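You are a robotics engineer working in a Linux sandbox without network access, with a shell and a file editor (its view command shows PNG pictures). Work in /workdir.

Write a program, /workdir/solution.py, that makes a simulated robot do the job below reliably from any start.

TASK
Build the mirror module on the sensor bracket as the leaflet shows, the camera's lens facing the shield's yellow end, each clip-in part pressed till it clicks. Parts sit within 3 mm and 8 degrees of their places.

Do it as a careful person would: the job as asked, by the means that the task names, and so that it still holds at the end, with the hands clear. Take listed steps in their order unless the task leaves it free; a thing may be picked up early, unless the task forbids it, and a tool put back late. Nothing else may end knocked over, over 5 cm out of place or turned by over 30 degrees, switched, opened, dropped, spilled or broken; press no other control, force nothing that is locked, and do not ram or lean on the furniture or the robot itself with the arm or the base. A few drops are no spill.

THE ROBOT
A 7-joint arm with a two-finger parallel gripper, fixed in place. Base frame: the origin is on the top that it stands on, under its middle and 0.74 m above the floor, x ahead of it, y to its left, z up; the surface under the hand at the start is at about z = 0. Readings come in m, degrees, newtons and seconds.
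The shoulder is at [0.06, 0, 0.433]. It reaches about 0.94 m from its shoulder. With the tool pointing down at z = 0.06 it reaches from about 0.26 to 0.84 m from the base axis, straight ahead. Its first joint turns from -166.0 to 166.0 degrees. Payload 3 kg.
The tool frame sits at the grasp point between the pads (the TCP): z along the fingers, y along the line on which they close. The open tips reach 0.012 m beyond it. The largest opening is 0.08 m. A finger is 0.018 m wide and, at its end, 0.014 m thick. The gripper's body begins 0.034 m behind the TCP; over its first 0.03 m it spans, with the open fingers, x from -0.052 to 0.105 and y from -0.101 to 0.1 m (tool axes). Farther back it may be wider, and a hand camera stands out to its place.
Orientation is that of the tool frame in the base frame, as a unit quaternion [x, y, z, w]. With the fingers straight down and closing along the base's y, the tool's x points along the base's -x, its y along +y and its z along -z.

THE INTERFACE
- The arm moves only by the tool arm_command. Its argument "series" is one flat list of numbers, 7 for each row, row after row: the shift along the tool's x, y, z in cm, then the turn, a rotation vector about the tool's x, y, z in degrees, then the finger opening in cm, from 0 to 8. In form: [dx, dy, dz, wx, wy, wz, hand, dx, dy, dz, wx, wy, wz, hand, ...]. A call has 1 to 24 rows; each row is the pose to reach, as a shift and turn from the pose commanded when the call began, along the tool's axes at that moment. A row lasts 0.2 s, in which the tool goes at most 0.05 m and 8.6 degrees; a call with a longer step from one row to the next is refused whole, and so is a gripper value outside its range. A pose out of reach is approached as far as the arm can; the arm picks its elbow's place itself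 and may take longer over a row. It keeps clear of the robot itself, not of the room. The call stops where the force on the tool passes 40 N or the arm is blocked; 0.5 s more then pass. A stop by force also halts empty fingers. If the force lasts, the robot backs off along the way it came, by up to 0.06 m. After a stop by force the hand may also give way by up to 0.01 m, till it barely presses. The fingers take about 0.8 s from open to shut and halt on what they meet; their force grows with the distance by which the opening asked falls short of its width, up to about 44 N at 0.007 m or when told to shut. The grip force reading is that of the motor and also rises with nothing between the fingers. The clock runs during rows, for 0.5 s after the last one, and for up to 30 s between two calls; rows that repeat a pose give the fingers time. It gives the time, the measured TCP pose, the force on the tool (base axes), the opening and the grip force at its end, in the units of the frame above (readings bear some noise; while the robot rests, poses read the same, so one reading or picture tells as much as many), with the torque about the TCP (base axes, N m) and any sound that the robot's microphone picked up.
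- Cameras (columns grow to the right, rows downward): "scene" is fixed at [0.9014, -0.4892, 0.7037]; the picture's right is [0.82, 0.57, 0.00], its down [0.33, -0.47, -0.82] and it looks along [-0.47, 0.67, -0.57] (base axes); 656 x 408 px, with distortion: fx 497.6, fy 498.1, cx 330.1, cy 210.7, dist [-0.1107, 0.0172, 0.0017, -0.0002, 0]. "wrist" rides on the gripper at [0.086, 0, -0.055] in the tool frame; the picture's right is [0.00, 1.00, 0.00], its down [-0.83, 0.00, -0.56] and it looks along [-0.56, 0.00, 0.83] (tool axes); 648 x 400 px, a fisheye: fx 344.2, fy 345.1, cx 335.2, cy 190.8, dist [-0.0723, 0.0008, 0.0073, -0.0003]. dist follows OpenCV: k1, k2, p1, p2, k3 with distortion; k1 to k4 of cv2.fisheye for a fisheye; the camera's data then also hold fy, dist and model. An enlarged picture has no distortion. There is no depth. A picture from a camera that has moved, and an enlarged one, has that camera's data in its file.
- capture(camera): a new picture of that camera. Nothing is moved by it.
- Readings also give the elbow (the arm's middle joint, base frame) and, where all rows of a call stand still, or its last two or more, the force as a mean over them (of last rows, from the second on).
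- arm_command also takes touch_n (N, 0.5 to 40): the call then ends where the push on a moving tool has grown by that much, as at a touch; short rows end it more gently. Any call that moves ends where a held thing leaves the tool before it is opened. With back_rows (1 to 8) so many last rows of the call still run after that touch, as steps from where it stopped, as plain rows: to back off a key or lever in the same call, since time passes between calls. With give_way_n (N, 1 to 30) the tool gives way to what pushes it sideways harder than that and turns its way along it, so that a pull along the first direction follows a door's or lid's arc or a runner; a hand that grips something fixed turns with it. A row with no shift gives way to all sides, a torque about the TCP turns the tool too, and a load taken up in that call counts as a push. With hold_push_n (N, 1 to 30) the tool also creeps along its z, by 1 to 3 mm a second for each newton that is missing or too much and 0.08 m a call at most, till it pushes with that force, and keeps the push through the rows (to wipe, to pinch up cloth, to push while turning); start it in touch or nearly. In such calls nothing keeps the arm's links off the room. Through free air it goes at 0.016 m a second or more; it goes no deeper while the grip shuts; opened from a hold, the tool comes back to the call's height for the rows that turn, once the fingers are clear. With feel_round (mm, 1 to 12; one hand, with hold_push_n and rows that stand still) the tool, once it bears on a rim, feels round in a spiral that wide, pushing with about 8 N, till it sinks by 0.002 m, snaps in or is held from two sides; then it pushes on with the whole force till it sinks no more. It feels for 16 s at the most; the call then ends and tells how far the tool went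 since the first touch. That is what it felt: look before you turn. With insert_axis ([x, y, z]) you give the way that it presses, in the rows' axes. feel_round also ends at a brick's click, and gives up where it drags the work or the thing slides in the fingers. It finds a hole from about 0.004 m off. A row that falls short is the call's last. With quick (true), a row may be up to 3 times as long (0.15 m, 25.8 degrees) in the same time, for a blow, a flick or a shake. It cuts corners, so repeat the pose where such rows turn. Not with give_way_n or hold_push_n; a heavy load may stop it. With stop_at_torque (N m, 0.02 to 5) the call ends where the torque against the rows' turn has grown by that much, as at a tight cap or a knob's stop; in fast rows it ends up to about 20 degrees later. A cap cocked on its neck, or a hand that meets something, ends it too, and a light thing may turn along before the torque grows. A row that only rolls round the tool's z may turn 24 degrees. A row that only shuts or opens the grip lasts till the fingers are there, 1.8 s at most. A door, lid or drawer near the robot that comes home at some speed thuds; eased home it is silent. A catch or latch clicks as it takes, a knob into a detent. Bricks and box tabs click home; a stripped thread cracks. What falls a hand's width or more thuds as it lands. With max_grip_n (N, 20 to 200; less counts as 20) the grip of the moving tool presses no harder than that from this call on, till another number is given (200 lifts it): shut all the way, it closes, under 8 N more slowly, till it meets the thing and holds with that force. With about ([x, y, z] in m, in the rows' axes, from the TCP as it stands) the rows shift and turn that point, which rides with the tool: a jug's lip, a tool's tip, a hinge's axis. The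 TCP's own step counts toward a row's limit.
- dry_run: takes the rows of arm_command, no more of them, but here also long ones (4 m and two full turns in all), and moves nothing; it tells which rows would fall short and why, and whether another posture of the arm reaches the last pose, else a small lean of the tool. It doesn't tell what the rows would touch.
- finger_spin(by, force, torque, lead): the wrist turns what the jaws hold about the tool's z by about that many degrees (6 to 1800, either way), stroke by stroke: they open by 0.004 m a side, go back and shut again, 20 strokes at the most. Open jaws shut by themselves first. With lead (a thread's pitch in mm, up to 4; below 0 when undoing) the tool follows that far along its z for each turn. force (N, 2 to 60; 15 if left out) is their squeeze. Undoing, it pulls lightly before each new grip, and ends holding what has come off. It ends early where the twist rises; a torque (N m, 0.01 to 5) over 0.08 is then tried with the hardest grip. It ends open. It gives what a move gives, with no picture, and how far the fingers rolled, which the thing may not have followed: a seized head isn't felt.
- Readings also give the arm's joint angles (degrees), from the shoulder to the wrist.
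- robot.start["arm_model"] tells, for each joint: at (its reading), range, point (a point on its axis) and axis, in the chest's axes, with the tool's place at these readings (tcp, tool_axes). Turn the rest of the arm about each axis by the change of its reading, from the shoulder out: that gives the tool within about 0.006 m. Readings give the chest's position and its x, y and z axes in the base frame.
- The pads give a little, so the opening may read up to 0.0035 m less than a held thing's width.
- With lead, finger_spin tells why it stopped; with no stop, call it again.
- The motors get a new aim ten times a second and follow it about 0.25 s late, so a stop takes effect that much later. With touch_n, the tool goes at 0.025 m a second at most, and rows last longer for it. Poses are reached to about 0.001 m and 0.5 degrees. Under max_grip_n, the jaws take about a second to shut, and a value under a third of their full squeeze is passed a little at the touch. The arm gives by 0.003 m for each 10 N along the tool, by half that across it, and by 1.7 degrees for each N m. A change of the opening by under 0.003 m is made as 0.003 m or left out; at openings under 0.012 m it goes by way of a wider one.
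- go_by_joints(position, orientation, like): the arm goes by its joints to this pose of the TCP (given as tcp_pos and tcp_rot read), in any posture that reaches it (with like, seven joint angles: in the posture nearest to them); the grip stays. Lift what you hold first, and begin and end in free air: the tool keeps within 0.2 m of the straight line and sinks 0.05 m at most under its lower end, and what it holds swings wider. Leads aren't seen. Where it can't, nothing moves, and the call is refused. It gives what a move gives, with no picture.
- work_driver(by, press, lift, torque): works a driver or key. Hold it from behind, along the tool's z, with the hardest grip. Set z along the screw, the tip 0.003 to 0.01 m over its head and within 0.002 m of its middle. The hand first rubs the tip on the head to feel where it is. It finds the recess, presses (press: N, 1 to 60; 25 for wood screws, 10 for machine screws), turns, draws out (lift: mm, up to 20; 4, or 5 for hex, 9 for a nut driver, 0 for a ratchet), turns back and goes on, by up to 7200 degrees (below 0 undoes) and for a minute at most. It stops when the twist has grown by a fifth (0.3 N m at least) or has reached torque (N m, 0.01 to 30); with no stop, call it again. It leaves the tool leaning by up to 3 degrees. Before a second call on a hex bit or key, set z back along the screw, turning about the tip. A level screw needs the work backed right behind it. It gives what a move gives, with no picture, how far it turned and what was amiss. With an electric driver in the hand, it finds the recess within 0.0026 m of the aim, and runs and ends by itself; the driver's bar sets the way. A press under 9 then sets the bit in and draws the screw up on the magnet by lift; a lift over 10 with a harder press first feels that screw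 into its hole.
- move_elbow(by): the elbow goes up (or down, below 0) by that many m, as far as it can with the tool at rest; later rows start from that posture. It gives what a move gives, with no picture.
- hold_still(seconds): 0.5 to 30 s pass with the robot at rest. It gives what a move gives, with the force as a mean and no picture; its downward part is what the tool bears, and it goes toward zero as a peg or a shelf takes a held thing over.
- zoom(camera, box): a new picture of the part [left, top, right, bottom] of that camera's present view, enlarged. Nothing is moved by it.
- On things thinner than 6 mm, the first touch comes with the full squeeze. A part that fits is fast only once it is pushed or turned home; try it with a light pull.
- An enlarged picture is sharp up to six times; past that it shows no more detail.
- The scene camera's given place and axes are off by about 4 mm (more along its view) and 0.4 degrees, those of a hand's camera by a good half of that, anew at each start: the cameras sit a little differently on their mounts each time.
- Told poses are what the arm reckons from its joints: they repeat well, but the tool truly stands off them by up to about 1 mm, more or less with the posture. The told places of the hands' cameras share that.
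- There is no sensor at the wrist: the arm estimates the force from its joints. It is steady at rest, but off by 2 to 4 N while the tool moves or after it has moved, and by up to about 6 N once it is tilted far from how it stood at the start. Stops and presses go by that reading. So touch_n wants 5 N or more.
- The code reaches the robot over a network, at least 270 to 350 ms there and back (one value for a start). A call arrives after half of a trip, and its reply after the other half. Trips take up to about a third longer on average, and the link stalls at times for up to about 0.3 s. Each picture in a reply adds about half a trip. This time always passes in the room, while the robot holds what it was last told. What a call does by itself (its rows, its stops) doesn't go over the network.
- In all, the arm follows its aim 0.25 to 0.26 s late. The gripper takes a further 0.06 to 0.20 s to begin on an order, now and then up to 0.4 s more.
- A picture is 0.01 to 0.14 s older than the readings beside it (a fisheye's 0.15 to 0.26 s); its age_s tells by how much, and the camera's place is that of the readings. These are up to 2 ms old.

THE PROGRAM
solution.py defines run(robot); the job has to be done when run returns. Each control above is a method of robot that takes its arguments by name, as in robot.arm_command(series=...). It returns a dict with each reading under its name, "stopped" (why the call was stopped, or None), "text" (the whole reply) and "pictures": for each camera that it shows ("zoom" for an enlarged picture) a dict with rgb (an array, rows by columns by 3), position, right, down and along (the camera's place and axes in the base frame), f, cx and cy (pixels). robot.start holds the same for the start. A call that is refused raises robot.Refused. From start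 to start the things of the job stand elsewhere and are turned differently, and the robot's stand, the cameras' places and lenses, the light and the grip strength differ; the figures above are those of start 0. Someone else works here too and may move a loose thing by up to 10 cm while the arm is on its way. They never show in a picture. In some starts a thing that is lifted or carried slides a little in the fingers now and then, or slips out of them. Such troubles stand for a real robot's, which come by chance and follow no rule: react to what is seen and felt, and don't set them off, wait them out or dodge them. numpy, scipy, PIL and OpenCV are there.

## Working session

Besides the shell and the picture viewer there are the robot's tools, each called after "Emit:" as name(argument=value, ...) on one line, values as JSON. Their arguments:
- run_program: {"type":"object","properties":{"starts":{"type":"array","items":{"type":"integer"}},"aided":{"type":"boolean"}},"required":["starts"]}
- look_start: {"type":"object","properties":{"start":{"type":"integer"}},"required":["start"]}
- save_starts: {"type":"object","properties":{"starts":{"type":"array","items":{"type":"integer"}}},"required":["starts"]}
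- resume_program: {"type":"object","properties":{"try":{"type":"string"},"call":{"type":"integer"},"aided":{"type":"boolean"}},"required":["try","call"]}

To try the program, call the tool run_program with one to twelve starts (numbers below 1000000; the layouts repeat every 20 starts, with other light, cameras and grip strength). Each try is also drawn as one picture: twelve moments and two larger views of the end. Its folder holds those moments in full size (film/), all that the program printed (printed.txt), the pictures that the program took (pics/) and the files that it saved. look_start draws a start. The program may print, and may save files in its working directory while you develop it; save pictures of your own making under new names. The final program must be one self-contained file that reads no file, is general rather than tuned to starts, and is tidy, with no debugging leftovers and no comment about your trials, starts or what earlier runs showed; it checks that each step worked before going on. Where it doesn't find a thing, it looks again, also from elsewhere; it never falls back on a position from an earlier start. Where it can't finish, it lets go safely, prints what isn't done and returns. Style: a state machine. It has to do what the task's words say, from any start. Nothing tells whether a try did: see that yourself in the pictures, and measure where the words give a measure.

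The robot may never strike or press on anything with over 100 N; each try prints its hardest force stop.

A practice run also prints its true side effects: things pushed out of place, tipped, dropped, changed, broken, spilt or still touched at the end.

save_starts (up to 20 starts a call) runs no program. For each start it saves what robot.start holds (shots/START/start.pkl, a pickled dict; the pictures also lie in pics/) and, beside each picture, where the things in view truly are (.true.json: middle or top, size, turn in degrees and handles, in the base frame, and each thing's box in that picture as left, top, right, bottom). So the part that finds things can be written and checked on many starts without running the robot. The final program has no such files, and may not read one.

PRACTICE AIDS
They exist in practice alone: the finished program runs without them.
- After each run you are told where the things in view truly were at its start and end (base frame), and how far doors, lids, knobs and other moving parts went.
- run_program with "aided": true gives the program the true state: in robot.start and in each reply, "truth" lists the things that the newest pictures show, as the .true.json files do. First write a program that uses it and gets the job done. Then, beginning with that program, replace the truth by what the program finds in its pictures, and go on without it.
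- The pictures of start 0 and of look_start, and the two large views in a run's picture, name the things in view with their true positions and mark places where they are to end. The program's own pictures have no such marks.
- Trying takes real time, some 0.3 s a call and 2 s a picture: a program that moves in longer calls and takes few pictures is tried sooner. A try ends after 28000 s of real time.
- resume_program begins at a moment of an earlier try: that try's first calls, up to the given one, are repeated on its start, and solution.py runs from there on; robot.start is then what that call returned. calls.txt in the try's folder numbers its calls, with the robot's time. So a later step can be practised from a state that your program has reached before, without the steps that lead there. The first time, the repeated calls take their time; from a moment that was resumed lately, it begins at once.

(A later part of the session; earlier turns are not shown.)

View /workdir/pics/v.png

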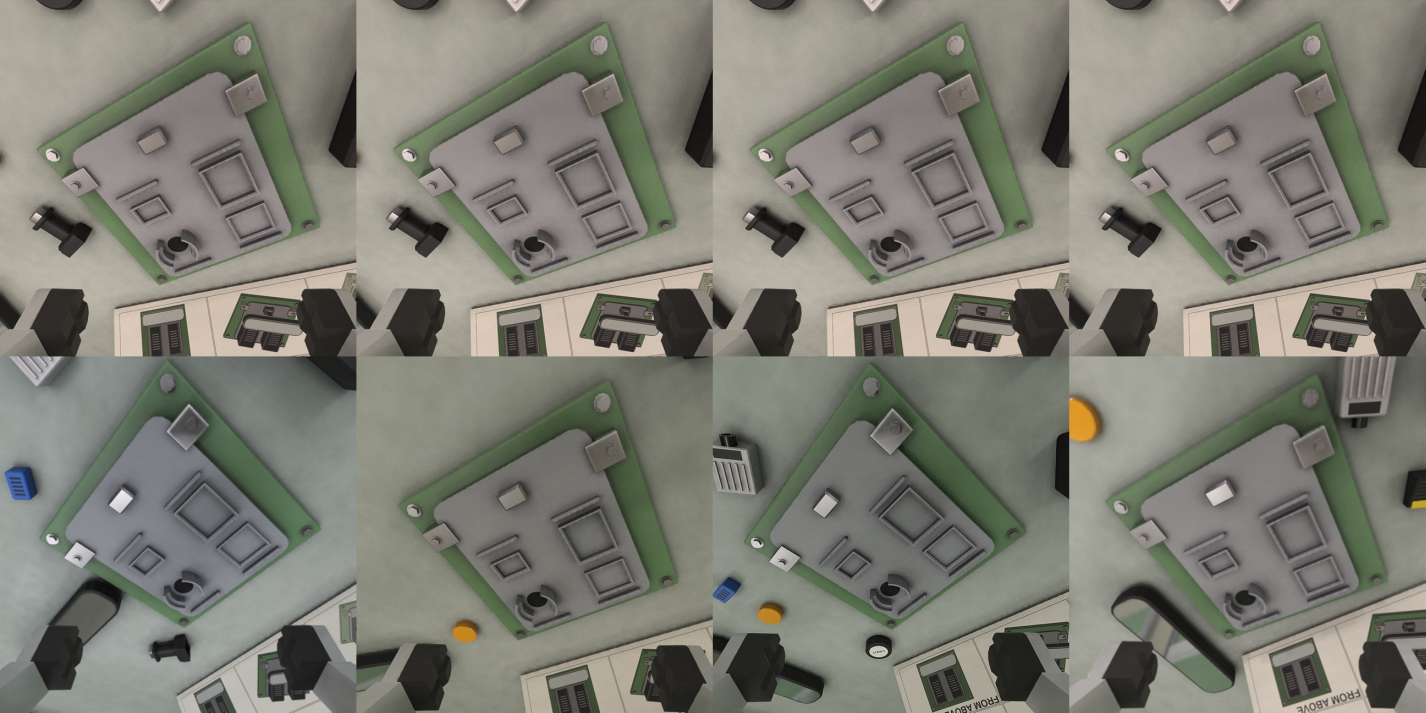

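```bash
cd /workdir; ls; wc -l src/*.py
```

```text
__pycache__
dev
mont.py
pics
runs
shots
solution.py
src
start0
  177 src/10_geom.py
  138 src/20_shape.py
   76 src/25_models.py
  115 src/27_parts.py
  111 src/30_fit.py
  106 src/40_find.py
  207 src/45_bench.py
   69 src/50_arm.py
   89 src/55_room.py
  206 src/60_plan.py
   85 src/62_route.py
   90 src/70_robot.py
  404 src/80_job.py
 1873 total
```

```bash
cd /workdir; cat src/10_geom.py src/20_shape.py src/25_models.py
```

```text
"""Builds the mirror module on the sensor bracket.

The hand camera finds the bracket and the parts by fitting their drawings to the edges in its
pictures.  A state machine then fetches each part in the leaflet's order, lines it up over its
seat, presses it home and checks it.  Lengths are in metres, drawings in millimetres, angles in
degrees; a pose is a 4 x 4 matrix.
"""
import itertools
from collections import Counter, namedtuple

import cv2
import numpy as np
from scipy.sparse.csgraph import dijkstra
from scipy.spatial import ConvexHull
from scipy.spatial.transform import Rotation

MM = 0.001
UP = np.array([0.0, 0.0, 1.0])
DOWN = np.diag([-1.0, 1.0, -1.0, 1.0])          # the tool pointing down, closing along y


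# ---------------------------------------------------------------------------------------- poses

def turn(vector):
    """Rotation matrix of a rotation vector in degrees."""
    return cv2.Rodrigues(np.radians(np.asarray(vector, float)))[0]


def turn_of(matrix):
    """Rotation vector, in degrees, of a rotation matrix or a pose."""
    return Rotation.from_matrix(matrix[:3, :3]).as_rotvec(degrees=True)


def pose(position=(0, 0, 0), rotation=None):
    out = np.eye(4)
    out[:3, 3] = position
    if rotation is not None:
        out[:3, :3] = rotation
    return out


def poses(positions, rotations=np.eye(3)):
    out = np.tile(np.eye(4), (len(positions), 1, 1))
    out[:, :3, 3], out[:, :3, :3] = positions, rotations
    return out


def about_x(angle):
    return pose(rotation=turn([angle, 0, 0]))


def about_y(angle):
    return pose(rotation=turn([0, angle, 0]))


def about_z(angle):
    return pose(rotation=turn([0, 0, angle]))


def nudge(six):
    """Pose of a shift in millimetres and a rotation vector in degrees."""
    return pose(np.asarray(six[:3]) * MM, turn(six[3:6]))


def inverse(a):
    return pose(-a[:3, :3].T @ a[:3, 3], a[:3, :3].T)


def apply(a, points):
    """Points moved by a pose; with many poses, one set of points for each."""
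    if a.ndim == 3:
        return np.asarray(points, float) @ a[:, :3, :3].transpose(0, 2, 1) + a[:, None, :3, 3]
    return np.asarray(points, float) @ a[:3, :3].T + a[:3, 3]


def raised(a, height):
    return pose((0, 0, height)) @ a


def yaw_of(a):
    return np.degrees(np.arctan2(a[1, 0], a[0, 0]))


def lean_of(tools):
    """How far the fingers point away from straight down."""
    return np.degrees(np.arccos(np.clip(-tools[..., 2, 2], -1, 1)))


def wrap(angle, period=360):
    return (angle + period / 2) % period - period / 2


def unit(vectors):
    vectors = np.asarray(vectors, float)
    return vectors / (np.linalg.norm(vectors, axis=-1, keepdims=True) + 1e-12)


def gap(a, b):
    """Distance and angle between two poses."""
    return np.linalg.norm(a[:3, 3] - b[:3, 3]), np.linalg.norm(turn_of(inverse(a) @ b))


# ------------------------------------------------------------------------------------- pictures

class View:
    """A picture with its camera.  `mount` corrects the camera's told place."""

    def __init__(self, picture, mount=None):
        self.rgb = np.ascontiguousarray(picture["rgb"])
        axes = np.array([picture["right"], picture["down"], picture["along"]], float).T
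        self.told = pose(picture["position"], Rotation.from_matrix(axes).as_matrix())
        self.focal = np.array([picture["f"], picture.get("fy", picture["f"])], float)
        self.middle = np.array([picture["cx"], picture["cy"]], float)
        self.model = picture.get("model") if picture.get("dist") is not None else None
        self.dist = np.asarray(picture["dist"], float) if self.model else None
        self.camera = self.told if mount is None else self.told @ mount
        self.hidden = None
        self._slopes = {}

    def _distort(self, xy):
        k = self.dist
        r2 = np.sum(xy * xy, axis=1, keepdims=True)
        if self.model == "fisheye":
            r = np.sqrt(r2) + 1e-12
            t = np.arctan(r)
            return xy * t * (1 + t**2 * (k[0] + t**2 * (k[1] + t**2 * (k[2] + t**2 * k[3])))) / r
        r2 = np.minimum(r2, 1.5)
        x, y = xy[:, :1], xy[:, 1:]
        skew = np.hstack([2 * k[2] * x * y + k[3] * (r2 + 2 * x * x),
                          k[2] * (r2 + 2 * y * y) + 2 * k[3] * x * y])
        return xy * (1 + r2 * (k[0] + r2 * (k[1] + r2 * k[4]))) + skew

    def pixels(self, local):
        """Pixels of points given in the camera's frame."""
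        xy = local[:, :2] / np.maximum(local[:, 2:], 1e-4)
        return (self._distort(xy) if self.model else xy) * self.focal + self.middle

    def project(self, points):
        return self.pixels(apply(inverse(self.camera), np.reshape(points, (-1, 3))))

    def rays(self, pixels):
        """Unit directions, in the base frame, along which these pixels look."""
        pixels = np.asarray(pixels, float).reshape(-1, 1, 2)
        matrix = np.array([[self.focal[0], 0, self.middle[0]], [0, self.focal[1], self.middle[1]], [0, 0, 1]])
        if self.model == "fisheye":
            xy = cv2.fisheye.undistortPoints(pixels, matrix, self.dist[:4])
        else:
            xy = cv2.undistortPoints(pixels, matrix, self.dist)
        return unit(np.c_[xy.reshape(-1, 2), np.ones(len(pixels))]) @ self.camera[:3, :3].T

    def on_level(self, pixels, height):
        """Where these pixels meet a level plane."""
        rays, eye = self.rays(pixels), self.camera[:3, 3]
        return eye + rays * ((height - eye[2]) / np.minimum(rays[:, 2], -1e-3))[:, None]

    def shows(self, pixels, margin=3):
        rows, columns = self.rgb.shape[:2]
        u, v = pixels[:, 0], pixels[:, 1]
        ok = (u >= margin) & (u < columns - 1 - margin) & (v >= margin) & (v < rows - 1 - margin)
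        if self.hidden is not None:
            ok[ok] = self.hidden[v[ok].astype(int), u[ok].astype(int)] == 0
        return ok

    def slopes(self, blur):
        """The smoothed picture and its derivatives along the columns and the rows."""
        if blur not in self._slopes:
            smooth = cv2.GaussianBlur(self.rgb.astype(np.float32), (0, 0), blur)
            self._slopes[blur] = (smooth, cv2.Sobel(smooth, cv2.CV_32F, 1, 0, scale=1 / 8),
                                  cv2.Sobel(smooth, cv2.CV_32F, 0, 1, scale=1 / 8))
        return self._slopes[blur]


def sample(image, pixels):
    """Values of an image at an array (rows, columns, 2) of pixels."""
    return cv2.remap(image, np.ascontiguousarray(pixels, np.float32), None, cv2.INTER_LINEAR,
                     borderMode=cv2.BORDER_REPLICATE)


# ------------------------------------------------------------------------------------- drawings

def oblong(width, length, radius=0.0, at=(0, 0)):
    """Corners of a rectangle, rounded with three facets where a radius is given."""
    angles = np.radians([0, 30, 60, 90] if radius else [45])
    corners = [np.array([sx * (width / 2 - radius), sy * (length / 2 - radius)])
               + radius * np.array([np.cos(a + k * np.pi / 2), np.sin(a + k * np.pi / 2)])
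               for k, (sx, sy) in enumerate([(1, 1), (-1, 1), (-1, -1), (1, -1)]) for a in angles]
    return np.array(corners) + at


def circle(radius, at=(0, 0), first=0, last=360, facets=32):
    angles = np.radians(np.linspace(first, last, facets + 1))
    points = radius * np.c_[np.cos(angles), np.sin(angles)] + at
    return points[:-1] if last - first == 360 else points


def level(outline, z):
    return np.c_[outline, np.broadcast_to(z, len(outline))]


def prism(outline, bottom, top):
    return np.vstack([level(outline, bottom), level(outline, top)])


def block(width, length, bottom, top, radius=0.0, bevel=0.0, at=(0, 0)):
    """A box with rounded upright edges and a bevel round its top."""
    body = prism(oblong(width, length, radius, at), bottom, top - bevel)
    if not bevel:
        return body
    cap = oblong(width - 2 * bevel, length - 2 * bevel, max(radius - bevel, 0.3) if radius else 0, at)
    return np.vstack([body, level(cap, top)])


def closed(points):
    return np.vstack([points, points[:1]])


def lattice(low, high, step):
    """Points, about `step` apart, on the faces of a box given by two corners."""
    counts = np.ceil(np.abs(np.subtract(high, low)) / step).astype(int)
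    cells = np.array(list(np.ndindex(*counts + 1)))
    cells = cells[np.any((cells == 0) | (cells == counts), axis=1)]
    return low + np.subtract(high, low) * cells / np.maximum(counts, 1)


def faces_of(corners):
    """Planes (normal, offset) of the convex hull of some points, and its edges with their faces."""
    hull = ConvexHull(corners)
    planes, face = [], []
    for equation in hull.equations:
        same = [k for k, plane in enumerate(planes) if plane[:3] @ equation[:3] > 0.99995]
        face.append(same[0] if same else len(planes))
        if not same:
            planes.append(equation)
    edges = []
    for k, triangle in enumerate(hull.simplices):
        for corner, other in enumerate(hull.neighbors[k]):
            if other > k and face[other] != face[k]:
                edges.append((*np.delete(triangle, corner), planes[face[k]][:3], planes[face[other]][:3]))
    return np.array(planes), edges


def crosses(planes, points, eye):
    """Which of the lines from the points to the eye pass through the convex body."""
    depth = points @ planes[:, :3].T + planes[:, 3] + 0.12 * MM
    rate = (eye - points) @ planes[:, :3].T
    with np.errstate(divide="ignore", invalid="ignore"):
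        at = -depth / rate
    enters = np.where(rate < 0, at, 0).max(axis=1)
    leaves = np.where(rate >= 0, at, 1).min(axis=1)
    return np.maximum(enters, 0) < np.minimum(leaves, 1)


def beyond(points, low, high):
    """Distances of points from a box."""
    out = np.maximum(np.maximum(low - points, points - high), 0)
    return np.sqrt(np.einsum("nj,nj->n", out, out))


class Shape:
    """Convex solids, with lines marked on their upward faces; knows which edges a camera sees."""

    def __init__(self, solids, marks=(), step=1.2, plain=()):
        self.solids = [np.asarray(s, float) * MM for s in (*solids, *plain)]
        self.corners = np.vstack([*self.solids, *[np.asarray(m, float) * MM for m in marks]])
        self.planes, edges, first = [], [], 0
        for k, solid in enumerate(self.solids):
            planes, own = faces_of(solid)
            self.planes.append(planes)
            if k < len(solids):
                edges += [(a + first, b + first, m, n, m @ n < 0.82) for a, b, m, n in own]
            first += len(solid)
        for mark in marks:
            edges += [(first + k, first + k + 1, UP, UP, True) for k in range(len(mark) - 1)]
            first += len(mark)
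        ends, share, normals, sharp = [], [], [], []
        for a, b, m, n, crease in edges:
            count = int(round(np.linalg.norm(self.corners[a] - self.corners[b]) / (step * MM) + 0.1))
            ends += [(a, b)] * count
            share += [(k + 0.5) / count for k in range(count)]
            normals += [(m, n)] * count
            sharp += [crease] * count
        self.ends, self.share = np.array(ends), np.array(share)[:, None]
        self.normals, self.sharp = np.array(normals), np.array(sharp)
        a, b = self.corners[self.ends[:, 0]], self.corners[self.ends[:, 1]]
        self.points, self.tangents = a + (b - a) * self.share, unit(b - a)
        body = np.vstack(self.solids)
        self.hull = body[ConvexHull(body).vertices]
        self.low, self.high = body.min(axis=0), body.max(axis=0)
        self.middle = (self.low + self.high) / 2
        self.bounds = [(solid.min(axis=0), solid.max(axis=0)) for solid in self.solids]

    def hides(self, points, eye):
        out = np.zeros(len(points), bool)
        for planes in self.planes:
            out[~out] = crosses(planes, points[~out], eye)
        return out

    def seen_from(self, eye):
        """Indices of the edge points in sight of an eye given in the shape's frame."""
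        facing = np.einsum("nkj,nj->nk", self.normals, unit(eye - self.points)) > 0.02
        index = np.flatnonzero((facing[:, 0] ^ facing[:, 1]) | (facing.all(axis=1) & self.sharp))
        return index[~self.hides(self.points[index], eye)]


    def distance(self, points, radii, limit):
        """How far balls, given in the shape's frame, stay from it; no more than `limit` is told."""
        out = np.full(len(points), limit)
        index = np.flatnonzero(beyond(points, self.low, self.high) - radii < limit)
        for bounds, planes in zip(self.bounds, self.planes) if len(index) else ():
            boxed = beyond(points[index], *bounds)
            close = boxed - radii[index] < out[index]
            near = index[close]
            flat = np.max(points[near] @ planes[:, :3].T + planes[:, 3], axis=1)
            out[near] = np.minimum(out[near], np.where(flat > 0, np.maximum(flat, boxed[close]), flat) - radii[near])
        return out

def rounded(width, length, height, radius, bevel):
    """A box standing at z = 0 that is bevelled round its top and its foot."""
    foot = level(oblong(width - 2 * bevel, length - 2 * bevel, radius - bevel), 0)
    return np.vstack([block(width, length, bevel, height, radius, bevel), foot])


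def puck(radius, height):
    return np.vstack([level(circle(radius - 1), 0), prism(circle(radius), 1, height - 1),
                      level(circle(radius - 1), height)])


def label(outline, z):
    return closed(level(outline, z + 0.15))


def pocket(width, length, height, at):
    """The four walls, with their lead-in, round a seat of the bracket."""
    section = [(3, 0), (3, height), (1.5, height), (0, height - 1.5), (0, 0)]
    rings = np.array([level(oblong(width + 2 * out, length + 2 * out, 0, at), DECK + z) for out, z in section])
    return [np.vstack([rings[:, k], rings[:, (k + 1) % 4]]) for k in range(4)]


DECK = 22.0                 # height of the bracket's upper face
CAMERA_AT, SHIELD_AT, HUMIDITY_AT, LENS_AT, BUTTON_AT = (-43, -2), (-43, 55), (43, -8), (43, 48), (0, -72)


def draw_bracket():
    solids = [block(219.6, 223.6, 0, 9.4), block(159.9, 191.9, DECK - 3.2, DECK - 0.1, 14),
              block(24, 16, DECK, DECK + 11, 2.5, 1.8, BUTTON_AT),
              *pocket(36.6, 42.6, 7, CAMERA_AT), *pocket(36.6, 32.6, 5, SHIELD_AT),
              *pocket(28.6, 18.6, 6, HUMIDITY_AT)]
    solids += [block(49, 4, DECK, DECK + 7, 1.8, 1.5, (x, y)) for x in (-43, 43) for y in (-34.6, 84.6)]
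    solids += [block(26.2, 22.2, DECK, DECK + 5, at=(x, -67.5)) for x in (-85.1, 85.1)]
    plain = [block(9, 9, DECK, DECK + 10, at=(x, -67.5)) for x in (-88, 88)]
    marks = [closed(level(circle(12, LENS_AT), DECK))]
    for side in (0, 180):
        marks += [level(circle(r, LENS_AT, side - 48, side + 48, 8), DECK + 18) for r in (21.8, 23.5)]
        for first in (side - 48, side - 16, side + 16):
            outer, ledge, rim = (circle(r, LENS_AT, first, first + 32, 2) for r in (23.4, 16.4, 20.4))
            plain.append(np.vstack([prism(outer, DECK, DECK + 17.9), prism(ledge, DECK, DECK + 10),
                                    level(rim, DECK + 16)]))
    return Shape(solids, marks, 2.0, plain)


def draw_camera():
    barrel = [[x, y, z + 15] for y in (21, 29) for x, z in circle(6.4, facets=20)]
    fins = [block(1.6, 25, 22, 23.9, at=(x, -4.3)) for x in range(-12, 13, 6)]
    return Shape([rounded(36, 42, 22.1, 2.1, 1), barrel, *fins], [label(oblong(24, 8.1, 0, (0, 15)), 22.1)])


def draw_shield():
    def wedge(outline, top=None):
        slope = 16 + outline[:, 1] * 10 / 32
        return np.vstack([level(outline, slope), level(outline, 0 if top is None else top)])
    ribs = [wedge(oblong(32, 0.9, 0, (0, y)), 16.7 + y * 10 / 32) for y in range(-4, 13, 4)]
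    return Shape([wedge(oblong(36.05, 32.05)), wedge(oblong(30, 7, 0, (0, -12.5)), 13.25), *ribs])


def draw_stem():
    return Shape([block(33.6, 25.6, 0, 11.1), block(33.6, 25.6, 11.1, 18, 2, 3), block(18, 16, 18, 48, 4.8),
                  block(26, 21.2, 48, 52, 3.6), block(16, 12, 52, 61, 2, 1.8)])


BRACKET = draw_bracket()
CAMERA = draw_camera()
SHIELD = draw_shield()
STEM = draw_stem()
HUMIDITY = Shape([rounded(28, 18, 17, 2, 1)], [label(oblong(2.1, 10.1, 0, (x, 0)), 17) for x in range(-8, 9, 4)], 0.8)
LENS = Shape([puck(16, 12)], step=0.8)
LIGHT = Shape([puck(20, 16)], [label(circle(14), 16)], 1.0)
COVER = Shape([block(56, 130, 0, 36, 4.2, 3)],
              [label(oblong(32.1, 2.5, 0, (0, y)), 36) for y in range(-30, 31, 10)], 1.6)
HEAD = Shape([block(210, 56, 0, 26, 20, 1.7)], [label(oblong(202, 48, 16), 26)], 2.0)

LEAFLET = Shape([np.array([[x, y, z] for x in (-211, 211) for y, z in ((-97, 0), (40, 266), (97, 0))])], step=10)
```

```bash
cd /workdir; cat src/27_parts.py src/30_fit.py
```

```text
# ------------------------------------------------------------------------------------ the parts

PAD = 3 * MM                # the middle of the pads lies this far beyond the TCP
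X, Y = about_z(-90), np.eye(4)          # frames whose y is the line along which the jaws close


def upright(height):
    """The same for closing on a part's foot and top."""
    return pose((0, 0, height / 2 * MM)) @ about_x(90)


def shows_an_end(shape, tool):
    """Whether the hand's camera sees where a part ends, when it is held like this."""
    points = apply(inverse(tool), shape.hull)
    slant = np.degrees(np.arctan2(0.086 - points[:, 0], points[:, 2] + 0.055))
    return slant.min() > -6 or slant.max() < 72


class Grips(namedtuple("Grips", "tools widths spans costs")):
    """Poses of the tool in a part's frame, each with the part's width between the pads, the width
    that the fingers have to pass, and a cost."""

    @classmethod
    def listed(cls, rows):
        return cls(*map(np.array, zip(*rows)))

    @classmethod
    def of(cls, shape, pinches):
        """`pinches` are (frame, width, {place along the face: cost}, {height: cost})."""
        found = []
        for frame, width, places, heights in pinches:
            span = max(width * MM, np.ptp(apply(inverse(frame), shape.hull)[:, 1]))
            for (along, cost), (height, more) in itertools.product(places.items(), heights.items()):
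                pads = frame @ pose((-along * MM, 0, height * MM))
                for pitch, side in itertools.product(np.arange(0, 360, 6), (0, 180)):
                    tool = pads @ about_y(pitch) @ about_z(side) @ DOWN @ pose((0, 0, -PAD))
                    found.append((tool, width * MM, span, cost + more))
        return cls.listed(grip for grip in found if shows_an_end(shape, grip[0]))


class Kind:
    """What the leaflet and the drawings tell of a part.  `turns` is the number of ways round that
    it fits, `depth` how far it sinks into its seat, `tumbled` the other ways it can lie."""

    def __init__(self, name, shape, tone, turns, depth, pinches, tumbled, clicks=True):
        self.name, self.shape, self.tone, self.clicks = name, shape, tone, clicks
        self.turns = [about_z(360 * k / turns) for k in range(turns)]
        self.round = turns > 4
        self.depth = depth * MM
        self.grips = Grips.of(shape, pinches)
        self.rests = [self.resting(rotation) for rotation in (np.eye(4), *tumbled)]
        self.radius = np.linalg.norm((shape.hull - shape.middle)[:, :2], axis=1).max()

    def resting(self, rotation):
        """The part turned like this and set down, its middle over the origin."""
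        middle = apply(rotation, self.shape.middle)
        return pose((-middle[0], -middle[1], -apply(rotation, self.shape.hull)[:, 2].min())) @ rotation

    def apart(self, a, b):
        """Distance of the part's middle and least angle between two of its poses."""
        distance = np.linalg.norm(apply(a, self.shape.middle) - apply(b, self.shape.middle))
        return distance, min(gap(a @ way_round, b)[1] for way_round in self.turns)

    def alike(self, a, b, distance, angle):
        return np.all(np.less(self.apart(a, b), (distance, angle)))


def both_ways(costs):
    return {sign * along: cost for along, cost in costs.items() for sign in (1, -1)}


def all_round(width, heights):
    return [(about_z(way), width, {0: 0}, heights) for way in range(0, 180, 15)]


ON_SIDE, ON_END, FACE_DOWN = about_y(90), about_x(90), about_x(180)

LANE_CAMERA = Kind("lane camera", CAMERA, "grey", 1, 7,
                   [(X, 36, {0: 0, 10: 1.5, -10: 1.5}, {12: 0, 18: 0.1, 21: 0.8}), (pose((0, 4 * MM, 0)), 50, {0: 4}, {15: 0})],
                   [ON_SIDE, about_y(-90), ON_END, FACE_DOWN])
GLARE_SHIELD = Kind("glare shield", SHIELD, "dark", 1, 5,
                    [(X, 36, {3: 0, 8: 0.8}, {12: 0, 16: 0.1, 19: 0.9}), (Y, 32, {0: 2}, {11: 0, 15: 0.5})],
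                    [ON_SIDE, about_y(-90), about_x(-90), about_x(162.6)])
HUMIDITY_SENSOR = Kind("humidity sensor", HUMIDITY, "blue", 2, 6,
                       [(way, width, {0: cost}, {11: 0, 14: 0.1, 16.7: 0.2, 19.5: 1.2})
                        for way, width, cost in ((Y, 18, 0), (X, 28, 0.4))],
                       [ON_SIDE, ON_END, FACE_DOWN])
SENSOR_LENS = Kind("sensor lens", LENS, "orange", 24, 18, all_round(32, {11.2: 0, 14.6: 0.8}), [ON_END], False)
LIGHT_SENSOR = Kind("light sensor", LIGHT, "dark", 24, 6, all_round(40, {11.2: 0, 14.6: 0.4, 17.5: 2}), [ON_END, FACE_DOWN])
SENSOR_COVER = Kind("sensor cover", COVER, "dark", 2, 7,
                    [(X, 56, both_ways({0: 0, 15: 1, 35: 3, 52: 5}), {20: 0.2, 27: 0, 31: 0.5})],
                    [ON_SIDE, FACE_DOWN])
MIRROR_STEM = Kind("mirror stem", STEM, "dark", 2, 11,
                   [(X, 18, both_ways({0: 0, 4: 0.5, 9: 2}), {33: 0}), (Y, 16, {0: 0.2}, {33: 0}),
                    (X, 26, {0: 1}, {50: 0}), (Y, 21.2, {0: 1}, {50: 0}),
                    (X, 33.6, both_ways({0: 2, 5: 2.5}), {8: 0}), (upright(61), 61, {0: 3}, both_ways({0: 0, 4: 0.5, 7: 1.5}))],
                   [about_x(93), about_y(95)])
MIRROR_HEAD = Kind("mirror head", HEAD, "dark", 2, 9,
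                   [(Y, 56, both_ways({15: 0, 30: 1.5, 55: 3.5, 78: 5}), {14: 0, 19: 0.4})],
                   [ON_END, FACE_DOWN])

LEAFLET_STEPS = [(LANE_CAMERA, CAMERA_AT, DECK), (GLARE_SHIELD, SHIELD_AT, DECK),
                 (HUMIDITY_SENSOR, HUMIDITY_AT, DECK), (SENSOR_LENS, LENS_AT, DECK),
                 (LIGHT_SENSOR, LENS_AT, DECK + 12), (SENSOR_COVER, (-43, 25), DECK),
                 (SENSOR_COVER, (43, 25), DECK), (MIRROR_STEM, BUTTON_AT, DECK),
                 (MIRROR_HEAD, BUTTON_AT, DECK + 52)]


class Part:
    """One of the loose things; `where` is None while its place isn't known."""

    def __init__(self, kind):
        self.kind, self.where, self.seated = kind, None, False

# --------------------------------------------------------------------------------- edge fitting

class Sight:
    """One shape in one view.  `place(values)` gives its pose in the camera's frame; `others` are
    (shape, pose in the base frame) that may stand in front of it."""

    def __init__(self, view, shape, place, others=(), keep=None):
        self.view, self.shape, self.place, self.others, self.keep = view, shape, place, others, keep

    def pixels(self, values, index):
        return self.view.pixels(apply(self.place(values), self.shape.points[index]))

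    def in_sight(self, values, most):
        local = self.place(values)
        index = self.shape.seen_from(inverse(local)[:3, 3])
        if self.keep is not None:
            index = index[self.keep[index]]
        index = index[apply(local, self.shape.points[index])[:, 2] > 0.02]
        index = index[self.view.shows(self.pixels(values, index))]
        if len(index) > most:
            index = index[np.linspace(0, len(index) - 1, most).astype(int)]
        for shape, where in self.others:
            back = inverse(where) @ self.view.camera
            index = index[~shape.hides(apply(back @ local, self.shape.points[index]), back[:3, 3])]
        return index

    def probe(self, values, reach, most=700):
        """Looks across each visible edge, `reach` mm to either side.  Gives the offsets (mm) and
        strengths of the picture's edges there, and how each offset follows the values."""
        index = self.in_sight(values, most)
        if len(index) < 2:
            return np.zeros((0, PEAKS)), np.zeros((0, PEAKS)), np.zeros((0, len(values))), np.zeros(0)
        local = self.place(values)
        points = apply(local, self.shape.points[index])
        at = self.view.pixels(points)
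        along = unit(self.view.pixels(points + self.shape.tangents[index] @ local[:3, :3].T * 1e-4) - at)
        across = along[:, ::-1] * [-1, 1]
        scale = self.view.focal[0] * MM / np.median(points[:, 2])
        rates = np.stack([np.sum((self.pixels(values + step, index) - at) * across, axis=1) / 0.01
                          for step in np.eye(len(values)) * 0.01], axis=1) / scale
        offsets, strengths = edges_across(self.view, at, across, reach * scale, 1.5 if scale > 5 else 0.9)
        return offsets / scale, strengths, rates, np.full(len(index), 1 / scale)


PEAKS = 8


def edges_across(view, at, across, reach, blur):
    """The strongest edges of a picture on short lines: their offsets and strengths (0 to 1)."""
    half = int(reach) + 3
    steps = np.arange(-half, half + 1, dtype=np.float32)
    line = at[:, None] + across[:, None] * steps[None, :, None]
    smooth, du, dv = (sample(image, line) for image in view.slopes(blur))
    nu, nv = across[:, None, :1], across[:, None, 1:]
    slope = np.linalg.norm(du * nu + dv * nv, axis=2)
    askew = np.linalg.norm(dv * nu - du * nv, axis=2)
    contrast = np.maximum(slope - askew - 0.35 / blur**2, 0) * blur / (smooth.mean(axis=2) + 40)
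    left, mid, right = slope[:, :-2], slope[:, 1:-1], slope[:, 2:]
    strength = np.where((mid > left) & (mid >= right), contrast[:, 1:-1], 0)
    strength = strength**2 / (strength**2 + 0.022**2)
    offset = steps[1:-1] + np.clip((right - left) / np.maximum(2 * (2 * mid - left - right), 1e-6), -0.5, 0.5)
    pad = ((0, 0), (0, max(0, PEAKS - strength.shape[1])))
    strength, offset = np.pad(strength, pad), np.pad(offset, pad)
    best = np.argpartition(-strength, PEAKS - 1, axis=1)[:, :PEAKS]
    return np.take_along_axis(offset, best, 1), np.take_along_axis(strength, best, 1)


def probe_all(sights, values, reach, most=700):
    return [np.concatenate(column) for column in zip(*[s.probe(values, reach, most) for s in sights])]


def sweep(sights, values, spans, reach, cells=11):
    """Tries a grid of changes to the values, within `spans`, and gives the best."""
    offsets, strengths, rates, pixel = probe_all(sights, values, reach, 260)
    if len(offsets) < 10:
        return values
    axes = [np.linspace(-span, span, cells) if span else [0.0] for span in spans]
    trials = np.array(list(itertools.product(*axes)))
    width = max(reach / cells * 0.55, np.median(pixel))
    bins = np.linspace(-reach, reach, 81)
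    table = np.max(strengths[:, None] * np.exp(-0.5 * ((bins[None, :, None] - offsets[:, None]) / width)**2), axis=2)
    table[:, [0, -1]] = 0
    cell = np.clip(np.rint((trials @ rates.T + reach) / (2 * reach) * 80), 0, 80).astype(int)
    return values + trials[np.argmax(table[np.arange(len(table)), cell].sum(axis=1))]


def settle(sights, values, spread, widths=(0.8, 0.4, 0.2, 0.12), prior=None):
    """Robust least squares on the edges.  `spread` tells how far each value may be from `prior`.
    Gives the values and the share of the drawing's visible edges that the pictures bear out."""
    values = np.array(values, float)
    prior = np.zeros(len(values)) if prior is None else prior
    stiffness = np.diag(1 / np.asarray(spread, float)**2)
    share = 0.0
    for width in widths:
        offsets, strengths, rates, pixel = probe_all(sights, values, 3 * width + 0.3)
        if len(offsets) < 10:
            return values, 0.0
        sigma = np.maximum(width, 0.6 * pixel)[:, None]
        rows, change = np.arange(len(offsets)), np.zeros(len(values))
        for _ in range(6):
            miss = offsets - (rates @ change)[:, None]
            weights = strengths * np.exp(-0.5 * (miss / sigma)**2)
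            best = np.argmax(weights, axis=1)
            weight = weights[rows, best] / (3 * sigma[:, 0])**2
            change = np.linalg.solve((rates.T * weight) @ rates + stiffness,
                                     (rates.T * weight) @ offsets[rows, best] + stiffness @ (prior - values))
        values = values + change
        share = float(np.mean(np.max(strengths * (np.abs(miss) < 2 * sigma), axis=1)))
    return values, share
```

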